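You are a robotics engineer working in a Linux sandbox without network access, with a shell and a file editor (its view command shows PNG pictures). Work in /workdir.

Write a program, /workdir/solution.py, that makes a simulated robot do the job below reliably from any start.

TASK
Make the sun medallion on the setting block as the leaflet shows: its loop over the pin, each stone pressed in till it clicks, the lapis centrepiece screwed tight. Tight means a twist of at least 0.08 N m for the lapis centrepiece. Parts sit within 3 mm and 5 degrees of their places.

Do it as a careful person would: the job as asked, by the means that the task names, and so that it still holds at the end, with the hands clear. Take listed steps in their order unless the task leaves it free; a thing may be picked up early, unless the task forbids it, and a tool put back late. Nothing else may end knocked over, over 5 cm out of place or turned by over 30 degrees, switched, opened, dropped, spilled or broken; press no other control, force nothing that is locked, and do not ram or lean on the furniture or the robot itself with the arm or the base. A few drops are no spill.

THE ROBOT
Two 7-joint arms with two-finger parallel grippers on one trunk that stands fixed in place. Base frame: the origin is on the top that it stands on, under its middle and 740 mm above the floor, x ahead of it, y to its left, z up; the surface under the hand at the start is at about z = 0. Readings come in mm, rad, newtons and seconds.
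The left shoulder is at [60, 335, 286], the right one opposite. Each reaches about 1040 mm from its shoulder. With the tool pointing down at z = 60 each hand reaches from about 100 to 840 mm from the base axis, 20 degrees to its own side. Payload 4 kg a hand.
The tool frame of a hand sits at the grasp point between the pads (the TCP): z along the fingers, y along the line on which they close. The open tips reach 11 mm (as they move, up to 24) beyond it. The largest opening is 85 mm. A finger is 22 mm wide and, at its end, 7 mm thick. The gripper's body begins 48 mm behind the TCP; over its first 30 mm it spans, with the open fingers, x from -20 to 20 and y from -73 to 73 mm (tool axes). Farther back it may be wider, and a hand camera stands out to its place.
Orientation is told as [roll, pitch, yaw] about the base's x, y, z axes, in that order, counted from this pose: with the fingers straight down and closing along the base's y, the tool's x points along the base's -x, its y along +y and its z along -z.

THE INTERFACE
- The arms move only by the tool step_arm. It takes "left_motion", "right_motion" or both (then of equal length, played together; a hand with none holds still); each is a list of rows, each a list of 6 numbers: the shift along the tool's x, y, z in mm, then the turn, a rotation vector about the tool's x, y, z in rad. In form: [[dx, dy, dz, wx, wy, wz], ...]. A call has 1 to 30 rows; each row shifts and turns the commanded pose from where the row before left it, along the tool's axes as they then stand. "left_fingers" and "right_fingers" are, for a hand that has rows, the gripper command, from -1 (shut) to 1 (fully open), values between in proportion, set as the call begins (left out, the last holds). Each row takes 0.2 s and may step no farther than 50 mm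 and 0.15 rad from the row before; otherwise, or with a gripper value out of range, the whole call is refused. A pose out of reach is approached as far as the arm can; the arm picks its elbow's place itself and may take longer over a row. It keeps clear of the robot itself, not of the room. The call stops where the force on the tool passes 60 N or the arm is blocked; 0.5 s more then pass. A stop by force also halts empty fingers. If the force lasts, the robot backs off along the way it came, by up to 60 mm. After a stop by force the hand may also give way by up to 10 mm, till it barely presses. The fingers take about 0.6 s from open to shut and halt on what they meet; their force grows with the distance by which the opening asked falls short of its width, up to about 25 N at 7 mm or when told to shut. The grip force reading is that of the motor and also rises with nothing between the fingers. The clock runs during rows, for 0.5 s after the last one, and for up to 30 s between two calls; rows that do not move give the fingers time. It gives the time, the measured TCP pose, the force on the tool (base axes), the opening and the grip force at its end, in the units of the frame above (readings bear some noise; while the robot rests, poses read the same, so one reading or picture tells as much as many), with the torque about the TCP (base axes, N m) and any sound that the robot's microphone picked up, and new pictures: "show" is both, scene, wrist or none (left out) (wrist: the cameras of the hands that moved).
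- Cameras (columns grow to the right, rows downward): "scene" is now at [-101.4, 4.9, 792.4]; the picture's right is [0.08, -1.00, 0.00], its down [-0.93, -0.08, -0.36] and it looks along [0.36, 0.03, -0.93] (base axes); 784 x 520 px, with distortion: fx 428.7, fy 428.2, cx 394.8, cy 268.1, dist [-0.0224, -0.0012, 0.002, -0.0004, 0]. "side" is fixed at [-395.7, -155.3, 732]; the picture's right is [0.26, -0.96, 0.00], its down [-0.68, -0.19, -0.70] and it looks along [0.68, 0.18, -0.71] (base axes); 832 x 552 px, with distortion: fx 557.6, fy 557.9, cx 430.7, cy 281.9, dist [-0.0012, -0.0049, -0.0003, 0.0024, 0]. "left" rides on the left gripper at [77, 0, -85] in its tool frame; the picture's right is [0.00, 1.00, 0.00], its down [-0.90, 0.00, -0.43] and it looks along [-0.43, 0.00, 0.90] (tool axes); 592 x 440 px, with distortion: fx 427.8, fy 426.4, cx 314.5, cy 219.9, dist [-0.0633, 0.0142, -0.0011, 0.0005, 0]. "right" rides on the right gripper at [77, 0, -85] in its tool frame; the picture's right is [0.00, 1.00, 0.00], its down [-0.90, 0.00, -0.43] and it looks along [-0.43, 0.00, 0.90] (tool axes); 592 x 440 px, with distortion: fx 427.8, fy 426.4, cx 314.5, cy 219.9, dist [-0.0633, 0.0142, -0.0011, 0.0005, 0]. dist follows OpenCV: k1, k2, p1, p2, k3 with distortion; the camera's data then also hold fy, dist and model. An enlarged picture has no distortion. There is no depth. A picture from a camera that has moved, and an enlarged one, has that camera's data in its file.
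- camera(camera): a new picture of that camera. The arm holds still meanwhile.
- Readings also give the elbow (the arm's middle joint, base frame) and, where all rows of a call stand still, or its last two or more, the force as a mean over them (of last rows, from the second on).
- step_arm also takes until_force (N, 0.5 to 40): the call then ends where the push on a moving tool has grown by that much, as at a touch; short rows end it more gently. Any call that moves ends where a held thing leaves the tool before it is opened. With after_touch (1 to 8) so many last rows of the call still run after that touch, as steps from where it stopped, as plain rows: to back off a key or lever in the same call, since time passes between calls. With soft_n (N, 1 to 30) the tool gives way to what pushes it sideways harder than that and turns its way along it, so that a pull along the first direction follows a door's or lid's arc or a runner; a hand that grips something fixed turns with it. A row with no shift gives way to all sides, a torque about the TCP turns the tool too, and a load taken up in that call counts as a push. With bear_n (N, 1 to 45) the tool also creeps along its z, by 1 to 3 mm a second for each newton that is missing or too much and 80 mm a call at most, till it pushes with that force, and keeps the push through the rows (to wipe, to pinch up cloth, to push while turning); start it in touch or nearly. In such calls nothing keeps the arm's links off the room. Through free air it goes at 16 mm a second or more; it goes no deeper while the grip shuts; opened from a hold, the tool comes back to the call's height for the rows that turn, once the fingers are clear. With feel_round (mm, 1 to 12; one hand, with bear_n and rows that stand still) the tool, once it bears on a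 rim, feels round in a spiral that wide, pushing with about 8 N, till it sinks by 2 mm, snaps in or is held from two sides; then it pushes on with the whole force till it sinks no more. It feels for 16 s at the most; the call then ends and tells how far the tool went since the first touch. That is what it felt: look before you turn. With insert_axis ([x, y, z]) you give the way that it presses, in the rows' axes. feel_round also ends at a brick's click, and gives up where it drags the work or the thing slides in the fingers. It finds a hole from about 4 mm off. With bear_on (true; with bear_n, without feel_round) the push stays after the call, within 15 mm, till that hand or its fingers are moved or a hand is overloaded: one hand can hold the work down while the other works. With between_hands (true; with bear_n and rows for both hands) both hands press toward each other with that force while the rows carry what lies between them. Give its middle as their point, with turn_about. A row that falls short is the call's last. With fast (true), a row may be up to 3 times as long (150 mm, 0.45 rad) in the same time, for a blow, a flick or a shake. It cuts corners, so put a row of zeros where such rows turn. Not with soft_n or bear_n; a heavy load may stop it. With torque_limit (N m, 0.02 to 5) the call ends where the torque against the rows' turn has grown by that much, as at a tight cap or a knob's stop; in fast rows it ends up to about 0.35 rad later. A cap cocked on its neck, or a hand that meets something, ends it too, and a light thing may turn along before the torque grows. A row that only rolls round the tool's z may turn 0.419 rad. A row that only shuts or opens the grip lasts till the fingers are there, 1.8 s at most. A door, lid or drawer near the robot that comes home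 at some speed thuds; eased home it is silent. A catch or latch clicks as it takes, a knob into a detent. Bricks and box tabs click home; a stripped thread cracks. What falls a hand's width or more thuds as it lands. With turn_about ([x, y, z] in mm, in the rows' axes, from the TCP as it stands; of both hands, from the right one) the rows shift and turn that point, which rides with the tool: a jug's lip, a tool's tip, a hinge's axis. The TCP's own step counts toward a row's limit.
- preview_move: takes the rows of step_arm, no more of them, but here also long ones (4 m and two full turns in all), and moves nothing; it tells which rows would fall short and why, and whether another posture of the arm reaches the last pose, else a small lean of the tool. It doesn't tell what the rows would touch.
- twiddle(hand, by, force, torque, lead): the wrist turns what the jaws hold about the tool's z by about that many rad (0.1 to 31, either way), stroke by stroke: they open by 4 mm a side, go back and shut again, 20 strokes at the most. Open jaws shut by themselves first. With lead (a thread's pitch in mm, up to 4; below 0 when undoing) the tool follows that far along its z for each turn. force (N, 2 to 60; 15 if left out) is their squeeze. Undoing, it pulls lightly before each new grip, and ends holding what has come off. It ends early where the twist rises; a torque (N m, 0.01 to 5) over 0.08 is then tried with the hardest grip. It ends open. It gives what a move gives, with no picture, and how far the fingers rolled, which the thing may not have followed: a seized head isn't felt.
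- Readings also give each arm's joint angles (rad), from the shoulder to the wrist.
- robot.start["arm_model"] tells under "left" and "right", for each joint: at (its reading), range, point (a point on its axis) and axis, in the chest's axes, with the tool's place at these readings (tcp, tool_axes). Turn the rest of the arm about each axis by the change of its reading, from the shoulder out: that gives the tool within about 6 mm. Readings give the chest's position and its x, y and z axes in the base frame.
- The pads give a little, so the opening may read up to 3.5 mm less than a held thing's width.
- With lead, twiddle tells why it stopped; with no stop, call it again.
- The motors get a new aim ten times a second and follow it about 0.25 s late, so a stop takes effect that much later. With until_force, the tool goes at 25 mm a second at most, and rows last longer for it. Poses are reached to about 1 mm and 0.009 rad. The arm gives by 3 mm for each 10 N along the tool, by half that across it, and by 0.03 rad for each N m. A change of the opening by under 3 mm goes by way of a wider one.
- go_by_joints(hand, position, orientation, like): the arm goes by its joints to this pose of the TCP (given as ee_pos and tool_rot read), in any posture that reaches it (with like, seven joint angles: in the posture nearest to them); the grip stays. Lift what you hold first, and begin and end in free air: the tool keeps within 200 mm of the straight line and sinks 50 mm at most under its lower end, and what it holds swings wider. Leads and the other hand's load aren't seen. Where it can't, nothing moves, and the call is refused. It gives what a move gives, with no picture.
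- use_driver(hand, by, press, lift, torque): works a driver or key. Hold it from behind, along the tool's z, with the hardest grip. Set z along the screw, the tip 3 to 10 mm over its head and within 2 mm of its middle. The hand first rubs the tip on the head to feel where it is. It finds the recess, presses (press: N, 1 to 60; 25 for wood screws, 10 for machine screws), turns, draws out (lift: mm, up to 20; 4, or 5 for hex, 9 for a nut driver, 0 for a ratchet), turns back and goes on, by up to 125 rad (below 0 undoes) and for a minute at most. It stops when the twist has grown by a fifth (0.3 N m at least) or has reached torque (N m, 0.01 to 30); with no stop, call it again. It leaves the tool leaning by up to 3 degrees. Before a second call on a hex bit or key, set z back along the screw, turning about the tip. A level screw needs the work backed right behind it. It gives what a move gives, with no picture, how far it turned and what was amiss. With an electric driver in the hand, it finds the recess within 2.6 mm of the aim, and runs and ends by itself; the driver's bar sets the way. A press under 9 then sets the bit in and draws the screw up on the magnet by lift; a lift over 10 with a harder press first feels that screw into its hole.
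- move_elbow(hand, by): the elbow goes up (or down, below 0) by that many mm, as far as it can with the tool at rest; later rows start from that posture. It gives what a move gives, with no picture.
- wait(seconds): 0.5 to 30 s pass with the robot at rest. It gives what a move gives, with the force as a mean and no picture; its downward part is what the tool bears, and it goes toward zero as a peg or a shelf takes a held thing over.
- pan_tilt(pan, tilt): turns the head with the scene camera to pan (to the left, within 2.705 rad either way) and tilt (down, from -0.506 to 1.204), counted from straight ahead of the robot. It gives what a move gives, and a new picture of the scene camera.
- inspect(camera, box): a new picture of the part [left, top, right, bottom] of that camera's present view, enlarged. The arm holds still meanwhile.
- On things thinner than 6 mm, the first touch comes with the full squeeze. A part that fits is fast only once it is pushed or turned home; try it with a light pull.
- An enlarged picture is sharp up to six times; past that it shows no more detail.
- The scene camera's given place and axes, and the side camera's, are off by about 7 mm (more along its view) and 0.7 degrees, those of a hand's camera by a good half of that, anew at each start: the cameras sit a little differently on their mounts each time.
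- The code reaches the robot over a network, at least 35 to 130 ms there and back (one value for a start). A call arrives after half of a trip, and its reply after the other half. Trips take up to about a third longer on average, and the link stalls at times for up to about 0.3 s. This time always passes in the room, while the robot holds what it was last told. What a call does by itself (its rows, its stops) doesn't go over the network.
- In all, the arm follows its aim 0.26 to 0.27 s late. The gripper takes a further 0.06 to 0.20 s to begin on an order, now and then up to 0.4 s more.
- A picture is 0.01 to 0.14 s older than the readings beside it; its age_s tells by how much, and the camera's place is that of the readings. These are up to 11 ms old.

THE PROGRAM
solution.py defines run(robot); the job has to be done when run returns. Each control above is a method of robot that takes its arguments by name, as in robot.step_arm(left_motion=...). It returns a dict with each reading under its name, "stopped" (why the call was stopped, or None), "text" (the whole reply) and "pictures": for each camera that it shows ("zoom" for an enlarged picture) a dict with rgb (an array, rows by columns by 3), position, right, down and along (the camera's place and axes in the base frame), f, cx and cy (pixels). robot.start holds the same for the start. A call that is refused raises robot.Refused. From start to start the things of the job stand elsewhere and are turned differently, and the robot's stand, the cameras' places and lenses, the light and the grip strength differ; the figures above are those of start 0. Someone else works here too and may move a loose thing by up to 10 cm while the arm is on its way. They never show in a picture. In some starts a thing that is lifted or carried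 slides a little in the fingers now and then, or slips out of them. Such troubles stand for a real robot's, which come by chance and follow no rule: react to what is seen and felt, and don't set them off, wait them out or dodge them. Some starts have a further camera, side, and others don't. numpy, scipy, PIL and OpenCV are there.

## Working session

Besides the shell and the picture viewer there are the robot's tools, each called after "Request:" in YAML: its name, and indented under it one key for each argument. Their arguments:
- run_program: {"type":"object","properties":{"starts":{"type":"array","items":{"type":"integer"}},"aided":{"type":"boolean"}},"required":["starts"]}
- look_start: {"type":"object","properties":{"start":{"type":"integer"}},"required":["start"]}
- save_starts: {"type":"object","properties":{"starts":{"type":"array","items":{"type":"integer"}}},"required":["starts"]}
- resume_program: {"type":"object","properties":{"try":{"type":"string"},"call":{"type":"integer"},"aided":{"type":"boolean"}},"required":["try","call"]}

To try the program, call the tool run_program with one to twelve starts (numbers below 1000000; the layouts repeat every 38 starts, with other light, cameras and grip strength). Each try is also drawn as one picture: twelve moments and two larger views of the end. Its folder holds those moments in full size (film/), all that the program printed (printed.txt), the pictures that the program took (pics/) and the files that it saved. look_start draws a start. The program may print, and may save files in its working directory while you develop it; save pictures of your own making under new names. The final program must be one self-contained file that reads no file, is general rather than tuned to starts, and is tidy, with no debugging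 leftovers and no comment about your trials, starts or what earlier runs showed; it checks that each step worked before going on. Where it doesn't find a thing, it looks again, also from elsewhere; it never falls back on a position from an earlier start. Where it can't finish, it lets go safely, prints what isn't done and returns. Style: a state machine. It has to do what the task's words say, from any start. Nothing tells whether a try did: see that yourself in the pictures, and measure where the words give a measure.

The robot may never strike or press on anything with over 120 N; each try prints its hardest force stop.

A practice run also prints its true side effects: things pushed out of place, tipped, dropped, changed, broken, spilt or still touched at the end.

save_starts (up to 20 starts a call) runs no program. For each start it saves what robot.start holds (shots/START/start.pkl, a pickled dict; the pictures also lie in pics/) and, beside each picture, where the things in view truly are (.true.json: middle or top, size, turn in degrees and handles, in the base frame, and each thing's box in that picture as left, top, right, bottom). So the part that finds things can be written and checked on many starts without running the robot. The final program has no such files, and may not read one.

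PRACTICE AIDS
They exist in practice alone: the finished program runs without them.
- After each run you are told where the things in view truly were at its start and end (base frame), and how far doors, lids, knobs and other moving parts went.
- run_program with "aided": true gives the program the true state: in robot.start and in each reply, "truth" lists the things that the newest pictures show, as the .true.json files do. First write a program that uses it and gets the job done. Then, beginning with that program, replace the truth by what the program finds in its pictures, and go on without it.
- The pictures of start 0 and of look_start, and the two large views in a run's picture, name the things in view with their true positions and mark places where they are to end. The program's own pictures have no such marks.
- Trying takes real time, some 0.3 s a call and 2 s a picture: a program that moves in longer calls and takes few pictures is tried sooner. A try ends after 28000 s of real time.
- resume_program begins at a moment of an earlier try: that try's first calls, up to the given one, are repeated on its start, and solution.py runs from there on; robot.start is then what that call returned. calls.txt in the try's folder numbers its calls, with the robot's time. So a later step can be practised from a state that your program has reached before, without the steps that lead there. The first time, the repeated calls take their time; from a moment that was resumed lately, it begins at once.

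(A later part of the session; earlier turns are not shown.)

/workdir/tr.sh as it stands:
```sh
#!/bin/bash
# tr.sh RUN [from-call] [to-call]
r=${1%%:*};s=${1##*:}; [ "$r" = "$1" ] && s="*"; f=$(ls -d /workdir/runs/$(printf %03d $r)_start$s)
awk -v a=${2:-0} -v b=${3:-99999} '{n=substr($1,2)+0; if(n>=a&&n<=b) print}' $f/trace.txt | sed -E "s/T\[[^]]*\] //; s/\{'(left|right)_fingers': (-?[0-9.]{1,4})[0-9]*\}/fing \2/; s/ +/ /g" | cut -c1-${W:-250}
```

Request:
run_program:
  starts: [0,8,25,5,7,9,11,12,13,14,15,16]

```text
start 0: the program ran to its end; ended at 556 s after 318 calls; force stops 0; side effects: none; picture: runs/024_start0/film.png
truly, at the start (base frame, mm): brass sun plate middle [306.0, 257.0, 10.0], turned -35.0 degrees; carnelian stone middle [164.0, 55.0, 7.0], turned 174.0 degrees; carnelian stone middle [139.0, -226.0, 7.0], turned 55.0 degrees; howlite stone middle [-111.0, -10.0, 7.0], turned -24.0 degrees; howlite stone middle [345.0, 89.0, 7.0], turned 174.0 degrees; turquoise stone middle [154.0, -279.0, 7.0], turned -158.0 degrees; turquoise stone middle [214.0, -47.0, 7.0], turned -6.0 degrees; amethyst stone middle [137.0, -68.0, 7.0], turned 160.0 degrees; amethyst stone middle [241.0, -76.0, 7.0], turned 67.0 degrees; lapis centrepiece middle [102.0, 171.0, 10.0], turned -88.0 degrees; leaflet middle [419.0, -133.0, 133.0], turned -134.0 degrees
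truly, at the end (base frame, mm): brass sun plate middle [284.0, 21.0, 56.0], turned -135.0 degrees; carnelian stone middle [318.0, 7.0, 56.0], turned 175.0 degrees; carnelian stone middle [298.0, -12.0, 56.0], turned 122.0 degrees; howlite stone middle [-111.0, -10.0, 7.0], turned -24.0 degrees; turquoise stone middle [154.0, -279.0, 7.0], turned -158.0 degrees; turquoise stone middle [214.0, -47.0, 7.0], turned -6.0 degrees; amethyst stone middle [137.0, -68.0, 7.0], turned 160.0 degrees; amethyst stone middle [241.0, -76.0, 7.0], turned 67.0 degrees; lapis centrepiece middle [102.0, 171.0, 10.0], turned -88.0 degrees
[99] Setback: there is no room to grip the howlite
[212] Setback: the right arm finds no free way
[212] Setback: the right arm finds no free way
[258] Setback: the howlite isn't where it was
[307] Setback: the right arm can't go there: it found no way there; nothing moved
[318] Setback: the right arm can't be folded away
[318] Setback: the right arm can't be folded away
[318] Setback: the right arm can't be folded away
[318] Setback: the right arm can't be folded away
[318] Setback: the right arm can't be folded away
[318] Setback: the right arm can't be folded away
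[318] Setback: the right arm can't be folded away
[318] Setback: there is no room to grip the howlite
[318] Not done: howlite, turquoise, turquoise, amethyst, amethyst, lapis
[318] An arm stays over the table: the right arm can't be folded away
[318] calls 318 pics 128 sim 555.5 real 539 cpu 125

start 8: the program ran to its end; ended at 503 s after 222 calls; force stops 0; side effects: none; picture: runs/024_start8/film.png
truly, at the start (base frame, mm): brass sun plate middle [269.0, 304.0, 10.0], turned 76.0 degrees; carnelian stone middle [144.0, 97.0, 7.0], turned 83.0 degrees; carnelian stone middle [279.0, -75.0, 7.0], turned -129.0 degrees; howlite stone middle [149.0, -6.0, 7.0], turned -1.0 degrees; howlite stone middle [213.0, 114.0, 7.0], turned 27.0 degrees; turquoise stone middle [285.0, 22.0, 7.0], turned 95.0 degrees; turquoise stone middle [219.0, -45.0, 7.0], turned 79.0 degrees; amethyst stone middle [239.0, 62.0, 7.0], turned 29.0 degrees; amethyst stone middle [336.0, 2.0, 7.0], turned 83.0 degrees; lapis centrepiece middle [278.0, 454.0, 10.0], turned -83.0 degrees; leaflet middle [478.0, 101.0, 133.0], turned -92.0 degrees
truly, at the end (base frame, mm): brass sun plate middle [286.0, 165.0, 56.0], turned -90.0 degrees; carnelian stone middle [320.0, 152.0, 56.0], turned 39.0 degrees; carnelian stone middle [319.0, 180.0, 56.0], turned -159.0 degrees; howlite stone middle [300.0, 199.0, 56.0], turned 29.0 degrees; howlite stone middle [300.0, 132.0, 56.0], turned 49.0 degrees; turquoise stone middle [272.0, 132.0, 56.0], turned 35.0 degrees; turquoise stone middle [272.0, 199.0, 56.0], turned 80.0 degrees; amethyst stone middle [252.0, 179.0, 56.0], turned 0.0 degrees; amethyst stone middle [252.0, 151.0, 56.0], turned 114.0 degrees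; lapis centrepiece middle [286.0, 165.0, 69.0], turned 120.0 degrees
[221] The medallion is finished.
[222] calls 222 pics 52 sim 502.9 real 423 cpu 20

start 25: the program ran to its end; ended at 583 s after 255 calls; force stops 0; side effects: none; picture: runs/024_start25/film.png
truly, at the start (base frame, mm): brass sun plate middle [396.0, 228.0, 10.0], turned -24.0 degrees; carnelian stone middle [273.0, 69.0, 7.0], turned -64.0 degrees; carnelian stone middle [197.0, -78.0, 7.0], turned -105.0 degrees; howlite stone middle [288.0, -129.0, 7.0], turned -162.0 degrees; howlite stone middle [173.0, 20.0, 7.0], turned 3.0 degrees; turquoise stone middle [126.0, -291.0, 7.0], turned -105.0 degrees; turquoise stone middle [398.0, -42.0, 7.0], turned 140.0 degrees; amethyst stone middle [213.0, -162.0, 7.0], turned 41.0 degrees; amethyst stone middle [307.0, 142.0, 7.0], turned -28.0 degrees; lapis centrepiece middle [443.0, 59.0, 10.0], turned -108.0 degrees; leaflet middle [439.0, -181.0, 133.0], turned -134.0 degrees
truly, at the end (base frame, mm): brass sun plate middle [319.0, -14.0, 56.0], turned -134.0 degrees; carnelian stone middle [352.0, -27.0, 56.0], turned -109.0 degrees; carnelian stone middle [333.0, -47.0, 56.0], turned -150.0 degrees; howlite stone middle [352.0, 1.0, 56.0], turned -87.0 degrees; howlite stone middle [305.0, -47.0, 56.0], turned 57.0 degrees; turquoise stone middle [285.0, -28.0, 56.0], turned 143.0 degrees; turquoise stone middle [332.0, 20.0, 56.0], turned 126.0 degrees; amethyst stone middle [284.0, 0.0, 56.0], turned 94.0 degrees; amethyst stone middle [304.0, 20.0, 56.0], turned -110.0 degrees; lapis centrepiece middle [318.0, -14.0, 69.0], turned -40.0 degrees
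[109] Setback: the fingers met something on the way to the turquoise
[142] Setback: the left hand didn't get there: it fell short
[146] Setback: the left hand didn't get there: it fell short
[150] Setback: the left hand didn't get there: it fell short
[221] Setback: the left arm was stopped: stopped (left hand): the held thing left the tool; the commanded pose is now the measured one
[254] The medallion is finished.
[255] calls 255 pics 56 sim 582.9 real 454 cpu 26

start 5: the program ran to its end; ended at 472 s after 213 calls; force stops 0; side effects: none; picture: runs/024_start5/film.png
truly, at the start (base frame, mm): brass sun plate middle [231.0, 213.0, 10.0], turned 24.0 degrees; carnelian stone middle [249.0, 94.0, 7.0], turned 132.0 degrees; carnelian stone middle [255.0, -3.0, 7.0], turned 91.0 degrees; howlite stone middle [320.0, -70.0, 7.0], turned -138.0 degrees; howlite stone middle [486.0, -239.0, 7.0], turned -28.0 degrees; turquoise stone middle [263.0, -332.0, 7.0], turned 144.0 degrees; turquoise stone middle [298.0, -127.0, 7.0], turned -13.0 degrees; amethyst stone middle [225.0, -199.0, 7.0], turned 100.0 degrees; amethyst stone middle [376.0, -96.0, 7.0], turned -109.0 degrees; lapis centrepiece middle [238.0, -62.0, 10.0], turned 63.0 degrees; leaflet middle [586.0, 14.0, 133.0], turned -90.0 degrees
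truly, at the end (base frame, mm): brass sun plate middle [385.0, 15.0, 56.0], turned -89.0 degrees; carnelian stone middle [419.0, 2.0, 56.0], turned 96.0 degrees; carnelian stone middle [418.0, 30.0, 56.0], turned 152.0 degrees; howlite stone middle [398.0, 49.0, 56.0], turned -62.0 degrees; howlite stone middle [399.0, -18.0, 56.0], turned -88.0 degrees; turquoise stone middle [372.0, -19.0, 56.0], turned 41.0 degrees; turquoise stone middle [370.0, 48.0, 56.0], turned -12.0 degrees; amethyst stone middle [351.0, 0.0, 56.0], turned -162.0 degrees; amethyst stone middle [351.0, 28.0, 56.0], turned -161.0 degrees; lapis centrepiece middle [385.0, 15.0, 69.0], turned 169.0 degrees
[212] The medallion is finished.
[213] calls 213 pics 49 sim 471.8 real 397 cpu 17

start 7: the program ran to its end; ended at 641 s after 276 calls; force stops 0; side effects: none; picture: runs/024_start7/film.png
truly, at the start (base frame, mm): brass sun plate middle [412.0, 210.0, 10.0], turned 168.0 degrees; carnelian stone middle [419.0, -333.0, 7.0], turned 45.0 degrees; carnelian stone middle [439.0, -192.0, 7.0], turned 28.0 degrees; howlite stone middle [319.0, 55.0, 7.0], turned -123.0 degrees; howlite stone middle [312.0, -43.0, 7.0], turned -81.0 degrees; turquoise stone middle [393.0, -137.0, 7.0], turned 164.0 degrees; turquoise stone middle [252.0, -107.0, 7.0], turned 78.0 degrees; amethyst stone middle [387.0, -219.0, 7.0], turned -162.0 degrees; amethyst stone middle [351.0, -80.0, 7.0], turned -178.0 degrees; lapis centrepiece middle [189.0, 76.0, 10.0], turned -153.0 degrees; leaflet middle [645.0, -45.0, 133.0], turned -91.0 degrees
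truly, at the end (base frame, mm): brass sun plate middle [435.0, -35.0, 56.0], turned -89.0 degrees; carnelian stone middle [469.0, -48.0, 56.0], turned 49.0 degrees; carnelian stone middle [469.0, -20.0, 56.0], turned 117.0 degrees; howlite stone middle [449.0, -68.0, 56.0], turned 118.0 degrees; howlite stone middle [449.0, -1.0, 56.0], turned -169.0 degrees; turquoise stone middle [421.0, -69.0, 56.0], turned -135.0 degrees; turquoise stone middle [421.0, -1.0, 56.0], turned 131.0 degrees; amethyst stone middle [401.0, -49.0, 56.0], turned -102.0 degrees; amethyst stone middle [401.0, -21.0, 56.0], turned -146.0 degrees; lapis centrepiece middle [435.0, -35.0, 69.0], turned -85.0 degrees
[70] Setback: the right arm was stopped: stopped (right hand): the held thing left the tool; the commanded pose is now the measured one
[188] Setback: the right arm was stopped: stopped (right hand): the held thing left the tool; the commanded pose is now the measured one
[275] The medallion is finished.
[276] calls 276 pics 72 sim 640.9 real 493 cpu 30

start 9: the program ran to its end; ended at 449 s after 195 calls; force stops 0; side effects: none; picture: runs/024_start9/film.png
truly, at the start (base frame, mm): brass sun plate middle [434.0, 213.0, 10.0], turned 78.0 degrees; carnelian stone middle [423.0, -56.0, 7.0], turned 75.0 degrees; carnelian stone middle [225.0, 224.0, 7.0], turned 41.0 degrees; howlite stone middle [368.0, -45.0, 7.0], turned -2.0 degrees; howlite stone middle [231.0, 51.0, 7.0], turned 49.0 degrees; turquoise stone middle [437.0, -121.0, 7.0], turned 25.0 degrees; turquoise stone middle [258.0, -141.0, 7.0], turned 179.0 degrees; amethyst stone middle [317.0, 169.0, 7.0], turned 98.0 degrees; amethyst stone middle [278.0, 58.0, 7.0], turned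 -81.0 degrees; lapis centrepiece middle [300.0, 322.0, 10.0], turned 164.0 degrees; leaflet middle [638.0, 46.0, 133.0], turned -90.0 degrees
truly, at the end (base frame, mm): brass sun plate middle [436.0, 65.0, 56.0], turned -89.0 degrees; carnelian stone middle [469.0, 52.0, 56.0], turned 44.0 degrees; carnelian stone middle [469.0, 80.0, 56.0], turned 12.0 degrees; howlite stone middle [449.0, 99.0, 56.0], turned 73.0 degrees; howlite stone middle [450.0, 32.0, 56.0], turned -71.0 degrees; turquoise stone middle [422.0, 31.0, 56.0], turned -35.0 degrees; turquoise stone middle [421.0, 99.0, 56.0], turned 179.0 degrees; amethyst stone middle [402.0, 51.0, 56.0], turned 151.0 degrees; amethyst stone middle [401.0, 79.0, 56.0], turned 10.0 degrees; lapis centrepiece middle [435.0, 65.0, 69.0], turned 180.0 degrees
[194] The medallion is finished.
[195] calls 195 pics 48 sim 449.3 real 379 cpu 17

start 11: the program ran to its end; ended at 471 s after 194 calls; force stops 0; side effects: none; picture: runs/024_start11/film.png
truly, at the start (base frame, mm): brass sun plate middle [309.0, 337.0, 10.0], turned 145.0 degrees; carnelian stone middle [547.0, -119.0, 7.0], turned 62.0 degrees; carnelian stone middle [325.0, -41.0, 7.0], turned 144.0 degrees; howlite stone middle [511.0, -72.0, 7.0], turned 35.0 degrees; howlite stone middle [427.0, -123.0, 7.0], turned 161.0 degrees; turquoise stone middle [380.0, -45.0, 7.0], turned 2.0 degrees; turquoise stone middle [400.0, -277.0, 7.0], turned -70.0 degrees; amethyst stone middle [169.0, -135.0, 7.0], turned 154.0 degrees; amethyst stone middle [352.0, 42.0, 7.0], turned 39.0 degrees; lapis centrepiece middle [358.0, 139.0, 10.0], turned 37.0 degrees; leaflet middle [641.0, 127.0, 133.0], turned -91.0 degrees
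truly, at the end (base frame, mm): brass sun plate middle [435.0, 65.0, 56.0], turned -90.0 degrees; carnelian stone middle [469.0, 52.0, 56.0], turned 63.0 degrees; carnelian stone middle [468.0, 80.0, 56.0], turned 175.0 degrees; howlite stone middle [449.0, 32.0, 56.0], turned 87.0 degrees; howlite stone middle [448.0, 99.0, 56.0], turned -123.0 degrees; turquoise stone middle [420.0, 99.0, 56.0], turned 2.0 degrees; turquoise stone middle [421.0, 31.0, 56.0], turned -129.0 degrees; amethyst stone middle [401.0, 51.0, 56.0], turned 147.0 degrees; amethyst stone middle [401.0, 79.0, 56.0], turned 100.0 degrees; lapis centrepiece middle [435.0, 65.0, 69.0], turned 113.0 degrees
[193] The medallion is finished.
[194] calls 194 pics 44 sim 471.2 real 375 cpu 15

start 12: the program ran to its end; ended at 469 s after 198 calls; force stops 0; side effects: none; picture: runs/024_start12/film.png
truly, at the start (base frame, mm): brass sun plate middle [291.0, 327.0, 10.0], turned 59.0 degrees; carnelian stone middle [258.0, 166.0, 7.0], turned -108.0 degrees; carnelian stone middle [294.0, -85.0, 7.0], turned -52.0 degrees; howlite stone middle [126.0, -115.0, 7.0], turned 68.0 degrees; howlite stone middle [228.0, -103.0, 7.0], turned -95.0 degrees; turquoise stone middle [144.0, -49.0, 7.0], turned -95.0 degrees; turquoise stone middle [119.0, 60.0, 7.0], turned 74.0 degrees; amethyst stone middle [208.0, -171.0, 7.0], turned -135.0 degrees; amethyst stone middle [120.0, 181.0, 7.0], turned -34.0 degrees; lapis centrepiece middle [34.0, 196.0, 10.0], turned -61.0 degrees; leaflet middle [478.0, -36.0, 133.0], turned -86.0 degrees
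truly, at the end (base frame, mm): brass sun plate middle [286.0, 65.0, 56.0], turned -90.0 degrees; carnelian stone middle [319.0, 52.0, 56.0], turned -153.0 degrees; carnelian stone middle [319.0, 80.0, 56.0], turned -96.0 degrees; howlite stone middle [300.0, 32.0, 56.0], turned 39.0 degrees; howlite stone middle [299.0, 99.0, 56.0], turned -20.0 degrees; turquoise stone middle [272.0, 32.0, 56.0], turned -154.0 degrees; turquoise stone middle [271.0, 99.0, 56.0], turned 74.0 degrees; amethyst stone middle [252.0, 51.0, 56.0], turned -97.0 degrees; amethyst stone middle [252.0, 79.0, 56.0], turned -3.0 degrees; lapis centrepiece middle [285.0, 65.0, 69.0], turned -105.0 degrees
[197] The medallion is finished.
[198] calls 198 pics 44 sim 469.1 real 380 cpu 15

start 13: the program ran to its end; ended at 449 s after 201 calls; force stops 0; side effects: none; picture: runs/024_start13/film.png
truly, at the start (base frame, mm): brass sun plate middle [234.0, 192.0, 10.0], turned -134.0 degrees; carnelian stone middle [333.0, -84.0, 7.0], turned 11.0 degrees; carnelian stone middle [440.0, -150.0, 7.0], turned 162.0 degrees; howlite stone middle [299.0, -260.0, 7.0], turned 115.0 degrees; howlite stone middle [466.0, -65.0, 7.0], turned 137.0 degrees; turquoise stone middle [99.0, -212.0, 7.0], turned -105.0 degrees; turquoise stone middle [188.0, -211.0, 7.0], turned -89.0 degrees; amethyst stone middle [213.0, -168.0, 7.0], turned 119.0 degrees; amethyst stone middle [405.0, -67.0, 7.0], turned 131.0 degrees; lapis centrepiece middle [243.0, -25.0, 10.0], turned -134.0 degrees; leaflet middle [597.0, -61.0, 133.0], turned -91.0 degrees
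truly, at the end (base frame, mm): brass sun plate middle [385.0, 16.0, 56.0], turned -90.0 degrees; carnelian stone middle [419.0, 30.0, 56.0], turned -65.0 degrees; carnelian stone middle [419.0, 2.0, 56.0], turned 116.0 degrees; howlite stone middle [399.0, -18.0, 56.0], turned 159.0 degrees; howlite stone middle [399.0, 49.0, 56.0], turned -149.0 degrees; turquoise stone middle [371.0, -18.0, 56.0], turned -165.0 degrees; turquoise stone middle [371.0, 49.0, 56.0], turned -90.0 degrees; amethyst stone middle [351.0, 2.0, 56.0], turned 156.0 degrees; amethyst stone middle [351.0, 30.0, 56.0], turned 101.0 degrees; lapis centrepiece middle [385.0, 16.0, 69.0], turned -29.0 degrees
[200] The medallion is finished.
[201] calls 201 pics 47 sim 448.7 real 360 cpu 15

start 14: the program ran to its end; ended at 527 s after 270 calls; force stops 0; side effects: none; picture: runs/024_start14/film.png
truly, at the start (base frame, mm): brass sun plate middle [430.0, 210.0, 10.0], turned -83.0 degrees; carnelian stone middle [237.0, 80.0, 7.0], turned 7.0 degrees; carnelian stone middle [332.0, -205.0, 7.0], turned 62.0 degrees; howlite stone middle [346.0, 56.0, 7.0], turned 45.0 degrees; howlite stone middle [282.0, 28.0, 7.0], turned -18.0 degrees; turquoise stone middle [265.0, -230.0, 7.0], turned 131.0 degrees; turquoise stone middle [421.0, -39.0, 7.0], turned 29.0 degrees; amethyst stone middle [341.0, -2.0, 7.0], turned -173.0 degrees; amethyst stone middle [474.0, -115.0, 7.0], turned 164.0 degrees; lapis centrepiece middle [259.0, 270.0, 10.0], turned 127.0 degrees; leaflet middle [629.0, 55.0, 133.0], turned -88.0 degrees
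truly, at the end (base frame, mm): brass sun plate middle [436.0, 66.0, 56.0], turned -90.0 degrees; carnelian stone middle [469.0, 80.0, 56.0], turned 22.0 degrees; carnelian stone middle [469.0, 52.0, 56.0], turned 32.0 degrees; howlite stone middle [450.0, 100.0, 56.0], turned 30.0 degrees; howlite stone middle [449.0, 32.0, 56.0], turned 19.0 degrees; turquoise stone middle [422.0, 100.0, 56.0], turned 70.0 degrees; turquoise stone middle [422.0, 32.0, 56.0], turned -62.0 degrees; amethyst stone middle [402.0, 80.0, 56.0], turned -84.0 degrees; amethyst stone middle [402.0, 52.0, 56.0], turned -144.0 degrees; lapis centrepiece middle [381.0, 202.0, 12.0], turned -31.0 degrees
[179] Setback: the right arm was stopped: stopped (right hand): the held thing left the tool; the commanded pose is now the measured one
[193] Setback: the right arm can't go there: it found no way there; nothing moved
[196] Setback: the right arm can't go there: it found no way there; nothing moved
[270] Setback: the right arm can't be folded away
[270] Setback: the right arm can't be folded away
[270] Setback: the right arm can't be folded away
[270] Setback: the right arm can't be folded away
[270] Setback: the right arm can't be folded away
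[270] Setback: the right arm can't be folded away
[270] Setback: the right arm can't be folded away
[270] Setback: the right arm can't be folded away
[270] Setback: the right arm can't be folded away
[270] Setback: the right arm can't be folded away
[270] Not done: lapis
[270] An arm stays over the table: the right arm can't be folded away
[270] calls 270 pics 90 sim 527.2 real 481 cpu 89

start 15: the program ran to its end; ended at 630 s after 262 calls; force stops 0; side effects: none; picture: runs/024_start15/film.png
truly, at the start (base frame, mm): brass sun plate middle [319.0, 152.0, 10.0], turned 149.0 degrees; carnelian stone middle [282.0, -361.0, 7.0], turned 101.0 degrees; carnelian stone middle [367.0, 20.0, 7.0], turned 34.0 degrees; howlite stone middle [159.0, -233.0, 7.0], turned -163.0 degrees; howlite stone middle [307.0, -134.0, 7.0], turned -108.0 degrees; turquoise stone middle [208.0, -162.0, 7.0], turned 8.0 degrees; turquoise stone middle [326.0, -2.0, 7.0], turned 118.0 degrees; amethyst stone middle [157.0, -380.0, 7.0], turned 170.0 degrees; amethyst stone middle [450.0, -12.0, 7.0], turned -127.0 degrees; lapis centrepiece middle [176.0, -18.0, 10.0], turned 157.0 degrees; leaflet middle [591.0, -101.0, 133.0], turned -91.0 degrees
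truly, at the end (base frame, mm): brass sun plate middle [385.0, -85.0, 56.0], turned -89.0 degrees; carnelian stone middle [419.0, -98.0, 56.0], turned -124.0 degrees; carnelian stone middle [419.0, -70.0, 56.0], turned 65.0 degrees; howlite stone middle [400.0, -118.0, 56.0], turned -154.0 degrees; howlite stone middle [399.0, -51.0, 56.0], turned -153.0 degrees; turquoise stone middle [371.0, -51.0, 56.0], turned -6.0 degrees; turquoise stone middle [372.0, -119.0, 56.0], turned 149.0 degrees; amethyst stone middle [352.0, -99.0, 56.0], turned -129.0 degrees; amethyst stone middle [351.0, -71.0, 56.0], turned -126.0 degrees; lapis centrepiece middle [385.0, -85.0, 69.0], turned 84.0 degrees
[99] Setback: the left arm was stopped: stopped (left hand): the held thing left the tool; the commanded pose is now the measured one
[261] The medallion is finished.
[262] calls 262 pics 62 sim 630.2 real 470 cpu 25

start 16: the program ran to its end; ended at 479 s after 261 calls; force stops 0; side effects: none; picture: runs/024_start16/film.png
truly, at the start (base frame, mm): brass sun plate middle [383.0, 408.0, 10.0], turned 92.0 degrees; carnelian stone middle [296.0, -112.0, 7.0], turned -77.0 degrees; carnelian stone middle [148.0, 249.0, 7.0], turned 169.0 degrees; howlite stone middle [375.0, 291.0, 7.0], turned 100.0 degrees; howlite stone middle [254.0, -85.0, 7.0], turned -23.0 degrees; turquoise stone middle [312.0, 28.0, 7.0], turned 137.0 degrees; turquoise stone middle [214.0, -126.0, 7.0], turned 112.0 degrees; amethyst stone middle [187.0, -28.0, 7.0], turned 100.0 degrees; amethyst stone middle [252.0, 53.0, 7.0], turned -15.0 degrees; lapis centrepiece middle [247.0, 240.0, 10.0], turned -12.0 degrees; leaflet middle [513.0, 93.0, 133.0], turned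 -90.0 degrees
truly, at the end (base frame, mm): brass sun plate middle [336.0, 165.0, 56.0], turned -90.0 degrees; carnelian stone middle [369.0, 151.0, 56.0], turned 158.0 degrees; carnelian stone middle [369.0, 179.0, 56.0], turned 124.0 degrees; howlite stone middle [350.0, 132.0, 56.0], turned 147.0 degrees; howlite stone middle [350.0, 199.0, 56.0], turned 52.0 degrees; turquoise stone middle [322.0, 199.0, 56.0], turned 168.0 degrees; turquoise stone middle [437.0, 27.0, 7.0], turned 49.0 degrees; amethyst stone middle [187.0, -28.0, 7.0], turned 100.0 degrees; amethyst stone middle [252.0, 53.0, 7.0], turned -15.0 degrees; lapis centrepiece middle [247.0, 240.0, 10.0], turned -12.0 degrees
mmanded pose is now the measured one
[96] Setback: the right arm was stopped: stopped (right hand): the held thing left the tool; the commanded pose is now the measured one
[109] Setback: the right arm was stopped: stopped (right hand): the held thing left the tool; the commanded pose is now the measured one
[199] Setback: the turquoise left the fingers
[233] Setback: the left arm was stopped: stopped (left hand): the arm was blocked (forearm on something outside); the commanded pose is now the measured one
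[235] Setback: the left arm was stopped: stopped (left hand): the arm was blocked (forearm on something outside); the commanded pose is now the measured one
[237] Setback: the left arm was stopped: stopped (left hand): the arm was blocked (forearm on something outside); the commanded pose is now the measured one
[239] Setback: the left arm was stopped: stopped (left hand): the arm was blocked (forearm on something outside); the commanded pose is now the measured one
[241] Setback: the left arm was stopped: stopped (left hand): the arm was blocked (forearm on something outside); the commanded pose is now the measured one
[243] Setback: the left arm was stopped: stopped (left hand): the arm was blocked (forearm on something outside); the commanded pose is now the measured one
[245] Setback: the left arm was stopped: stopped (left hand): the arm was blocked (forearm on something outside); the commanded pose is now the measured one
[247] Setback: the left arm was stopped: stopped (left hand): the arm was blocked (forearm on something outside); the commanded pose is now the measured one
[249] Setback: the left arm was stopped: stopped (left hand): the arm was blocked (forearm on something outside); the commanded pose is now the measured one
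[251] Setback: the left arm was stopped: stopped (left hand): the arm was blocked (forearm on something outside); the commanded pose is now the measured one
[253] Setback: the left arm was stopped: stopped (left hand): the arm was blocked (forearm on something outside); the commanded pose is now the measured one
[255] Setback: the left arm was stopped: stopped (left hand): the arm was blocked (forearm on something outside); the commanded pose is now the measured one
[257] Setback: the left arm was stopped: stopped (left hand): the arm was blocked (forearm on something outside); the commanded pose is now the measured one
[260] Not done: turquoise, amethyst, amethyst, lapis
[261] calls 261 pics 64 sim 479.5 real 353 cpu 27
```

```bash
cd /workdir && cat runs/024_start16/printed.txt | head -8 | cut -c1-200; W=210 ./tr.sh 24:16 192 237
```

```text
[36] Setback: the plate isn't where it was
[82] Setback: the right arm was stopped: stopped (right hand): the held thing left the tool; the commanded pose is now the measured one
[96] Setback: the right arm was stopped: stopped (right hand): the held thing left the tool; the commanded pose is now the measured one
[109] Setback: the right arm was stopped: stopped (right hand): the held thing left the tool; the commanded pose is now the measured one
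[199] Setback: the turquoise left the fingers
[233] Setback: the left arm was stopped: stopped (left hand): the arm was blocked (forearm on something outside); the commanded pose is now the measured one
[235] Setback: the left arm was stopped: stopped (left hand): the arm was blocked (forearm on something outside); the commanded pose is now the measured one
[237] Setback: the left arm was stopped: stopped (left hand): the arm was blocked (forearm on something outside); the commanded pose is now the measured one
[192] go_by r t356.3 p[185.4, -297.9, 439.9] r[-0.005, -0.002, 2.888] F[-1.4, -0.3, -0.6] g21.7/0.1 q7 -0.592 
[193] go_by l t361.1 p[213.7, -125.8, 110.4] r[-0.005, 0.004, 2.881] F[-0.3, -0.6, -0.3] g27.1/0.1 q7 -0.99 
[194] pic 54 look_round
[194] > find_gems ((amethyst [186.47 -28.34 0. ]) (turquoise [ 213.43 -126.51 0. ]))
[194] > choose_grip left [ 213.43 -126.51 30.88] [ 0. 0. 165.] gap 27.0
[194] == grasp ('turquoise', 112.5)
[195] step_ l t363.1 p[213.6, -126.3, 50.4] r[-0.005, 0.004, 2.881] F[-0.6, -0.9, 0.2] g27.1/0.2 q7 -0.991 fing -0.36 
[196] pic 55 examine
[196] > pose_gem ([ 212.92 -126.51 7.5 ] [0. 0. 1.] 0.987 turquoise)
[197] step_ l t366.7 p[213.9, -127.2, 31.4] r[-0.003, 0.004, 2.881] F[0.4, 0.1, -0.4] g27.1/0.1 q7 -0.991 {'until_force': 4.0} 
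[198] step_ l t368.9 p[214.0, -127.2, 31.4] r[-0.003, 0.004, 2.881] F[-0.4, 0.3, -0.1] g15.4/24.0 q7 -0.991 fing -1.0 
[199] step_ l t370.7 p[213.8, -127.9, 111.2] r[-0.003, 0.004, 2.881] F[0.2, 0.0, -0.1] g0.0/17.7 q7 -0.991 
[199] !! Setback: the turquoise left the fingers
[199] == recover ('turquoise', 112.5)
[200] step_ l t371.4 p[213.9, -127.9, 111.3] r[-0.003, 0.004, 2.881] F[-0.5, -1.0, 0.0] g0.0/17.9 q7 -0.991 fing -1.0 stopped in row 1 (left hand): the held thing left the tool; the commanded pose is now the me
[201] == press_home ('turquoise', 112.5)
[201] == find ('turquoise', 112.5)
[201] == peer_at ('turquoise', 112.5)
[202] go_by l t375.4 p[227.9, -127.1, 158.9] r[0.0, -0.004, -3.14] F[-0.5, -0.1, 0.3] g0.0/18.1 q7 -1.213 
[203] pic 56 look_round
[203] > find_gems ((amethyst [186.51 -28.58 0. ]) (turquoise [230.49 -88.96 0. ]))
[203] == approach ('turquoise', 112.5)
[203] > choose_grip left [311.76 27.63 30.88] [ 0. 0. 180.] gap 27.0
[204] step_ l t377.9 p[227.9, -127.3, 158.8] r[0.0, -0.004, -3.142] F[0.5, -0.6, 0.4] g26.7/0.2 q7 -1.213 fing -0.36 
[205] go_by l t379.7 p[311.9, 28.1, 111.0] r[0.002, -0.005, -3.142] F[-0.9, 0.1, -0.1] g26.7/0.0 q7 -0.862 
[206] pic 57 look_round
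[206] > find_gems ((amethyst [251.91 47.3 0. ]) (turquoise [312.3 27.84 0. ]))
[206] > choose_grip left [312.3 27.84 30.88] [ 0. 0. 180.] gap 27.0
[206] == grasp ('turquoise', 112.5)
[207] step_ l t381.7 p[312.7, 28.3, 51.1] r[0.0, -0.004, -3.142] F[-0.9, -0.5, -0.7] g26.7/0.0 q7 -0.86 fing -0.36 
[208] pic 58 examine
[208] > pose_gem ([313.68 27.84 7.5 ] [0. 0. 1.] 0.95 turquoise)
[209] step_ l t385.2 p[312.5, 28.0, 31.4] r[0.0, -0.004, -3.142] F[-0.4, 0.3, 0.1] g26.7/0.0 q7 -0.859 {'until_force': 4.0} 
[210] step_ l t387.3 p[312.6, 28.0, 31.3] r[0.0, -0.004, -3.142] F[0.4, -0.6, 0.0] g15.8/24.1 q7 -0.859 fing -1.0 
[211] step_ l t389.1 p[313.0, 28.0, 111.1] r[0.0, -0.004, -3.142] F[1.0, 0.4, 0.0] g15.8/23.6 q7 -0.86 
[211] == carry_gem ('turquoise', 112.5)
[212] go_by l t390.5 p[313.1, 28.0, 170.6] r[-0.002, -0.007, -3.021] F[0.0, -0.5, -0.8] g15.8/24.2 q7 -0.983 
[213] go_by l t392.3 p[320.8, 198.7, 111.6] r[-0.004, 0.0, -2.61] F[0.1, -0.6, 0.2] g15.8/24.4 q7 -0.984 
[213] == press_stone ('turquoise', 112.5)
[214] step_ l t393.9 p[320.7, 198.7, 90.0] r[-0.004, -0.002, -2.611] F[1.7, 0.2, 0.5] g15.8/23.8 q7 -0.981 
[215] pic 59 misfit
[215] > fit_plate ([335.82 165.25 46. ] [0. 0. 0.28] 0.915)
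[215] > fit_gem ([320.25 198.4 66.21] 0.885)
[215] > misfit [1.48 0.41 0. ]
[216] step_ l t395.1 p[322.6, 198.9, 88.1] r[-0.004, -0.002, -2.611] F[0.5, 0.4, -1.0] g15.8/23.7 q7 -0.977 
[217] step_ l t397.0 p[321.9, 198.9, 80.2] r[-0.004, -0.002, -2.611] F[-0.7, -0.4, 0.9] g15.8/23.8 q7 -0.976 {'until_force': 6.0} stopped in row 6 (left hand): touch ['heard: snap']
[217] > foot_height 2.90
[218] step_ l t399.2 p[321.9, 198.9, 80.2] r[-0.004, -0.002, -2.611] F[-0.4, -0.4, -0.4] g21.7/0.1 q7 -0.976 fing -0.48 
[219] step_ l t400.4 p[322.6, 198.9, 112.8] r[-0.004, 0.0, -2.611] F[0.1, 0.3, 0.6] g21.7/0.0 q7 -0.979 
[219] == press_home ('turquoise', -112.5)
[219] == find ('turquoise', -112.5)
[219] == approach ('turquoise', -112.5)
[219] > choose_grip left [230.49 -88.96 30.88] [ 0. 0. -150.] gap 27.0
[220] go_by l t403.3 p[230.1, -89.2, 110.1] r[-0.002, 0.002, -2.616] F[-0.1, 0.6, 1.1] g21.7/0.1 q7 -1.702 
[221] pic 60 look_round
[221] > find_gems ((amethyst [186.63 -28.68 0. ]) (turquoise [229.79 -89.86 0. ]))
[221] > choose_grip left [229.79 -89.86 30.88] [ 0. 0. -150.] gap 27.0
[221] == grasp ('turquoise', -112.5)
[222] step_ l t405.3 p[229.0, -89.2, 50.7] r[-0.002, 0.0, -2.616] F[-0.4, -0.6, -0.1] g26.4/0.0 q7 -1.698 fing -0.36 
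[223] pic 61 examine
[223] > pose_gem ([232.12 -87.97 8. ] [-0.72 -0.69 0. ] 0.766 turquoise)
[224] step_ l t407.4 p[228.5, -90.8, 111.3] r[0.0, 0.0, -2.616] F[-0.3, -0.4, -0.1] g26.4/0.1 q7 -1.7 
[224] == approach ('turquoise', -112.5)
[224] > choose_grip left [226.68 -93.22 26.85] [ 0. -8.59 43.99] gap 27.0
[225] go_by l t416.0 p[218.4, -101.7, 105.5] r[0.002, -0.148, 0.766] F[-0.5, 0.9, -0.2] g26.4/0.0 q7 0.986 
[226] pic 62 look_round
[226] > find_gems ((amethyst [186.91 -28.67 0. ]) (turquoise [232.04 -88. 0. ]))
[226] > choose_grip left [226.6 -93.24 26.85] [ 0. -8.59 43.99] gap 27.0
[226] == grasp ('turquoise', -112.5)
[227] step_ l t417.7 p[224.6, -95.1, 46.9] r[0.002, -0.15, 0.768] F[0.6, 0.2, 0.3] g26.4/0.1 q7 0.969 fing -0.36 
[228] pic 63 examine
[228] > pose_gem ([232.55 -87.2 8. ] [-0.72 -0.69 0. ] 0.913 turquoise)
[229] step_ l t421.3 p[227.8, -92.1, 27.3] r[0.002, -0.148, 0.766] F[-0.5, 0.6, 0.3] g26.4/0.0 q7 0.965 {'until_force': 4.0} 
[230] step_ l t423.3 p[227.8, -92.1, 27.4] r[0.002, -0.15, 0.768] F[0.5, 0.6, -0.2] g15.9/24.2 q7 0.965 fing -1.0 
[231] step_ l t425.1 p[219.5, -100.5, 106.2] r[0.002, -0.149, 0.768] F[-0.4, -1.1, 0.3] g15.9/23.5 q7 0.988 
[231] == put_down ('turquoise', -112.5)
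[232] go_by l t432.1 p[349.7, -75.3, 160.7] r[-0.155, 1.145, 0.355] F[0.3, 0.6, -0.3] g15.9/24.4 q7 2.473 ['the left forearm leant on something, up to 6 N']
[233] go_by l t433.2 p[352.4, -82.1, 137.6] r[-0.14, 1.126, 0.377] F[0.5, -0.2, 0.3] g15.9/23.7 q7 2.47 stopped (left hand): the arm was blocked (forearm on something outside); the commanded pose is now the mea
[233] !! Setback: the left arm was stopped: stopped (left hand): the arm was blocked (forearm on something outside); the commanded pose is now the measured one
[233] == recover ('turquoise', -112.5)
[234] step_ l t435.0 p[352.3, -82.0, 137.6] r[-0.14, 1.126, 0.377] F[0.9, 0.7, 0.2] g15.9/23.7 q7 2.47 fing -1.0 ['the left forearm leant on something, up to 12 N', 'hardest press of base, trunk or arm so far: 
[234] == put_down ('turquoise', -112.5)
[235] go_by l t436.4 p[351.9, -55.1, 130.9] r[-0.145, 1.112, 0.365] F[-0.6, 0.1, -0.1] g15.9/23.2 q7 2.519 stopped (left hand): the arm was blocked (forearm on something outside); the commanded pose is now the 
[235] !! Setback: the left arm was stopped: stopped (left hand): the arm was blocked (forearm on something outside); the commanded pose is now the measured one
[235] == recover ('turquoise', -112.5)
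[236] step_ l t438.1 p[352.0, -55.3, 130.9] r[-0.147, 1.112, 0.365] F[-0.5, -0.8, 0.0] g15.9/23.3 q7 2.519 fing -1.0 ['the left forearm leant on something, up to 6 N', 'hardest press of base, trunk or arm so fa
[236] == put_down ('turquoise', -112.5)
[237] go_by l t439.4 p[348.8, -45.6, 128.1] r[-0.133, 1.112, 0.369] F[0.6, -0.3, 0.9] g15.9/24.4 q7 2.529 stopped (left hand): the arm was blocked (forearm on something outside); the commanded pose is now the m
[237] !! Setback: the left arm was stopped: stopped (left hand): the arm was blocked (forearm on something outside); the commanded pose is now the measured one
[237] == recover ('turquoise', -112.5)
```

View /workdir/runs/024_start16/film.png

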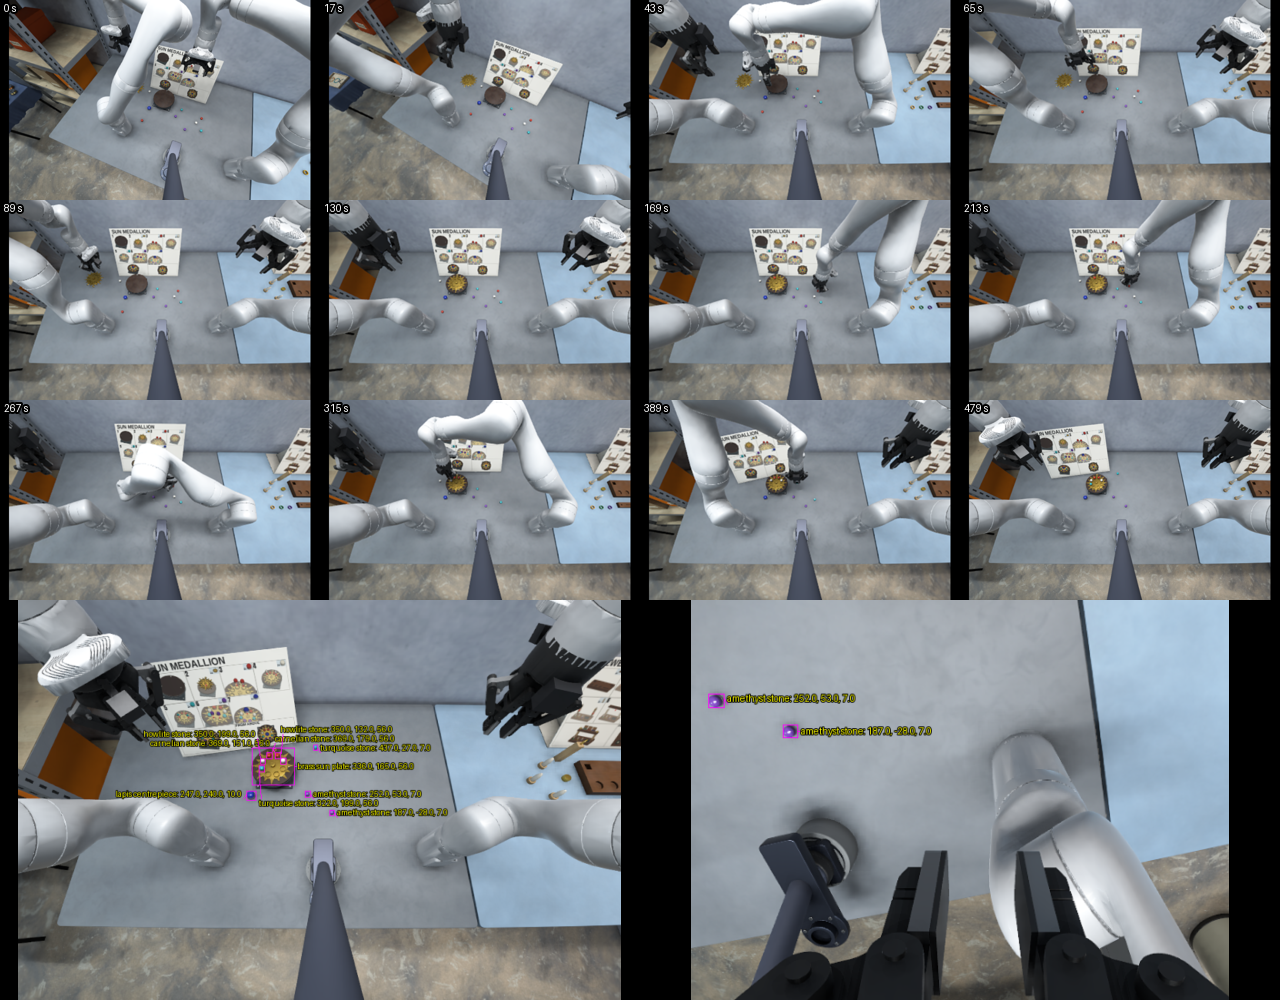

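```bash
cd /workdir && grep -n -i "leant\|struck\|hardest" runs/024_start16/trace.txt | cut -c1-60,150-420 | head -8; grep -n "find_leaflet" runs/024_start16/trace.txt | cut -c1-200; cat dev/hook.py | head -80; ls runs/024_start16 runs/024_start16/film | head -60
```

```text
455:[232]   go_by l t432.1 p[349.7, -75.3, 160.7] r[-0.155, earm leant on something, up to 6 N']
456:[233]   go_by l t433.2 p[352.4, -82.1, 137.6] r[-0.14, 1d): the arm was blocked (forearm on something outside); the commanded pose is now the measured one ['the left forearm leant on something, up to 98 N', 'hardest press of base, trunk or arm so far: 96 N', 'stops so far: 1']
459:[234]   step_ l t435.0 p[352.3, -82.0, 137.6] r[-0.14, 1.0}  ['the left forearm leant on something, up to 12 N', 'hardest press of base, trunk or arm so far: 96 N', 'stops so far: 1']
461:[235]   go_by l t436.4 p[351.9, -55.1, 130.9] r[-0.145, hand): the arm was blocked (forearm on something outside); the commanded pose is now the measured one ['the left forearm leant on something, up to 62 N', 'hardest press of base, trunk or arm so far: 96 N', 'stops so far: 2']
464:[236]   step_ l t438.1 p[352.0, -55.3, 130.9] r[-0.147, ': -1.0}  ['the left forearm leant on something, up to 6 N', 'hardest press of base, trunk or arm so far: 96 N', 'stops so far: 2']
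466:[237]   go_by l t439.4 p[348.8, -45.6, 128.1] r[-0.133, hand): the arm was blocked (forearm on something outside); the commanded pose is now the measured one ['the left forearm leant on something, up to 55 N', 'hardest press of base, trunk or arm so far: 96 N', 'stops so far: 3']
469:[238]   step_ l t441.2 p[349.1, -46.4, 128.3] r[-0.136, ': -1.0}  ['the left forearm leant on something, up to 16 N', 'hardest press of base, trunk or arm so far: 96 N', 'stops so far: 3']
471:[239]   go_by l t442.5 p[349.6, -42.8, 127.9] r[-0.147, d): the arm was blocked (forearm on something outside); the commanded pose is now the measured one ['the left forearm leant on something, up to 66 N', 'hardest press of base, trunk or arm so far: 96 N', 'stops so far: 4']

# ======== development harness (not part of the final program)
import pickle, sys, time, traceback, re
np.set_printoptions(precision=2, suppress=True, linewidth=200)
LOG=[];TRACE=[];CALLS=[0]
_vi=View.__init__
def _init(self,picture,*a,**k):
    _vi(self,picture,*a,**k);self.picture=picture
View.__init__=_init
_look=Hand.look
def _lk(self,*a,**k):
    v=_look(self,*a,**k)
    p=dict(v.picture);p['rgb']=cv2.imencode('.png',p['rgb'])[1]
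    LOG.append(dict(tag=sys._getframe(1).f_code.co_name,call=CALLS[0],hand=self.name,place=self.place,axes=self.axes,gap=self.gap,picture=p,mount=self.mount.copy(),calibrated=self.calibrated,truth=Proxy.truth))
    note('   pic',len(LOG)-1,LOG[-1]['tag'])
    return v
Hand.look=_lk
def note(*a):
    TRACE.append(f'[{CALLS[0]}] '+' '.join(f'{x:.2f}' if isinstance(x,(float,np.floating)) else str(x) for x in a))
def say(*a):
    note(*a);print(TRACE[-1])
class Proxy:
    truth=None
    def __init__(s,r): s.r=r;s.start=r.start;s.Refused=r.Refused;Proxy.truth=r.start.get('truth');s.t=0
    def __getattr__(s,n):
        f=getattr(s.r,n)
        def g(**k):
            CALLS[0]+=1
            try: st=f(**k)
            except s.Refused as e: note(n,'REFUSED',e);raise
            if st.get('truth'): Proxy.truth=st['truth']
            h=k.get('hand') or ('left' if 'left_motion' in k else 'right' if 'right_motion' in k else None)
            if h and h+'_ee_pos' in st:
                s.t=st['time_s']
                ex=[l for l in st['text'].split('\n') if l and not re.match(r'(time_s|(left|right)_(ee_pos|tool_rot|force|mean force|wrist_torque|finger_gap|finger_force|joint angles|elbow)|(left|right) joints allow[^:]*|chest position|chest axes|head pan, tilt): [-0-9., \[\]]*$',l) and l!=st['stopped']]
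                o={a:b for a,b in k.items() if a not in('hand','position','orientation','like','left_motion','right_motion')}
                note(f"  {n[:5]} {h[0]} t{st['time_s']} p{st[h+'_ee_pos']} r{st[h+'_tool_rot']} F{st[h+'_force']} T{st[h+'_wrist_torque']} g{st[h+'_finger_gap']}/{st[h+'_finger_force']} q7 {st[h+'_joint angles'][6]}"+(f" {st[h+'_joint angles']} el{st[h+'_elbow']}" if n=='twiddle' else ''),o or '',(st['stopped'] or '').replace('the force on the tool changed by as much as was asked; the commanded pose now lies on the row\'s line, as far along as the tool got','touch'),ex or '')
            return st
        return g
def dump():
    pickle.dump(LOG,open('log.pkl','wb'));open('trace.txt','w').write('\n'.join(TRACE)+'\n')
def harness(f):
    def run(robot):
        t0=time.time();p=Proxy(robot)
        try: f(p)
        except Exception: traceback.print_exc(file=sys.stdout)
        finally: dump();print(f'calls {CALLS[0]} pics {len(LOG)} sim {p.t} real {time.time()-t0:.0f} cpu {time.process_time():.0f}')
    return run
def keep(name,room,*hands,**more):
    pickle.dump(dict(room={k:((v.foot,v.facing) if k=='leaflet' else v) for k,v in room.__dict__.items()},hands={h.name:dict(mount=h.mount,calibrated=h.calibrated,parked=h.parked,aim=h.aim,aim_axes=h.aim_axes,load=h.load) for h in hands},more=more),open(f'{name}.pkl','wb'));say('kept',name,'at call',CALLS[0])
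def pair(robot,room):
    L,R=Hand(robot,'left',room),Hand(robot,'right',room);L.other,R.other=R,L;return L,R
def restore(robot,path,first):
    d=pickle.load(open(path,'rb'));room=Room();room.__dict__.update(d['room']);room.leaflet=Leaflet(*room.leaflet)
    st=pickle.load(open(first,'rb'));pics=st['pictures'];st.update(robot.start);st['pictures']=pics;robot.start=st
    L,R=pair(robot,room)
    for h in(L,R): h.__dict__.update(d['hands'][h.name])
    return room,L,R,d['more']
runs/024_start16:
calls.txt
film
film.png
first.pkl
job112.pkl
job133.pkl
job147.pkl
job161.pkl
job163.pkl
job167.pkl
job171.pkl
job175.pkl
job191.pkl
job201.pkl
job219.pkl
job31.pkl
job37.pkl
job56.pkl
job74.pkl
job85.pkl
job98.pkl
log.pkl
pics
printed.txt
solution.py
trace.txt

runs/024_start16/film:
00_0s.png
01_17s.png
02_43s.png
03_65s.png
04_89s.png
05_130s.png
06_169s.png
07_213s.png
08_267s.png
09_315s.png
10_389s.png
11_479s.png
```

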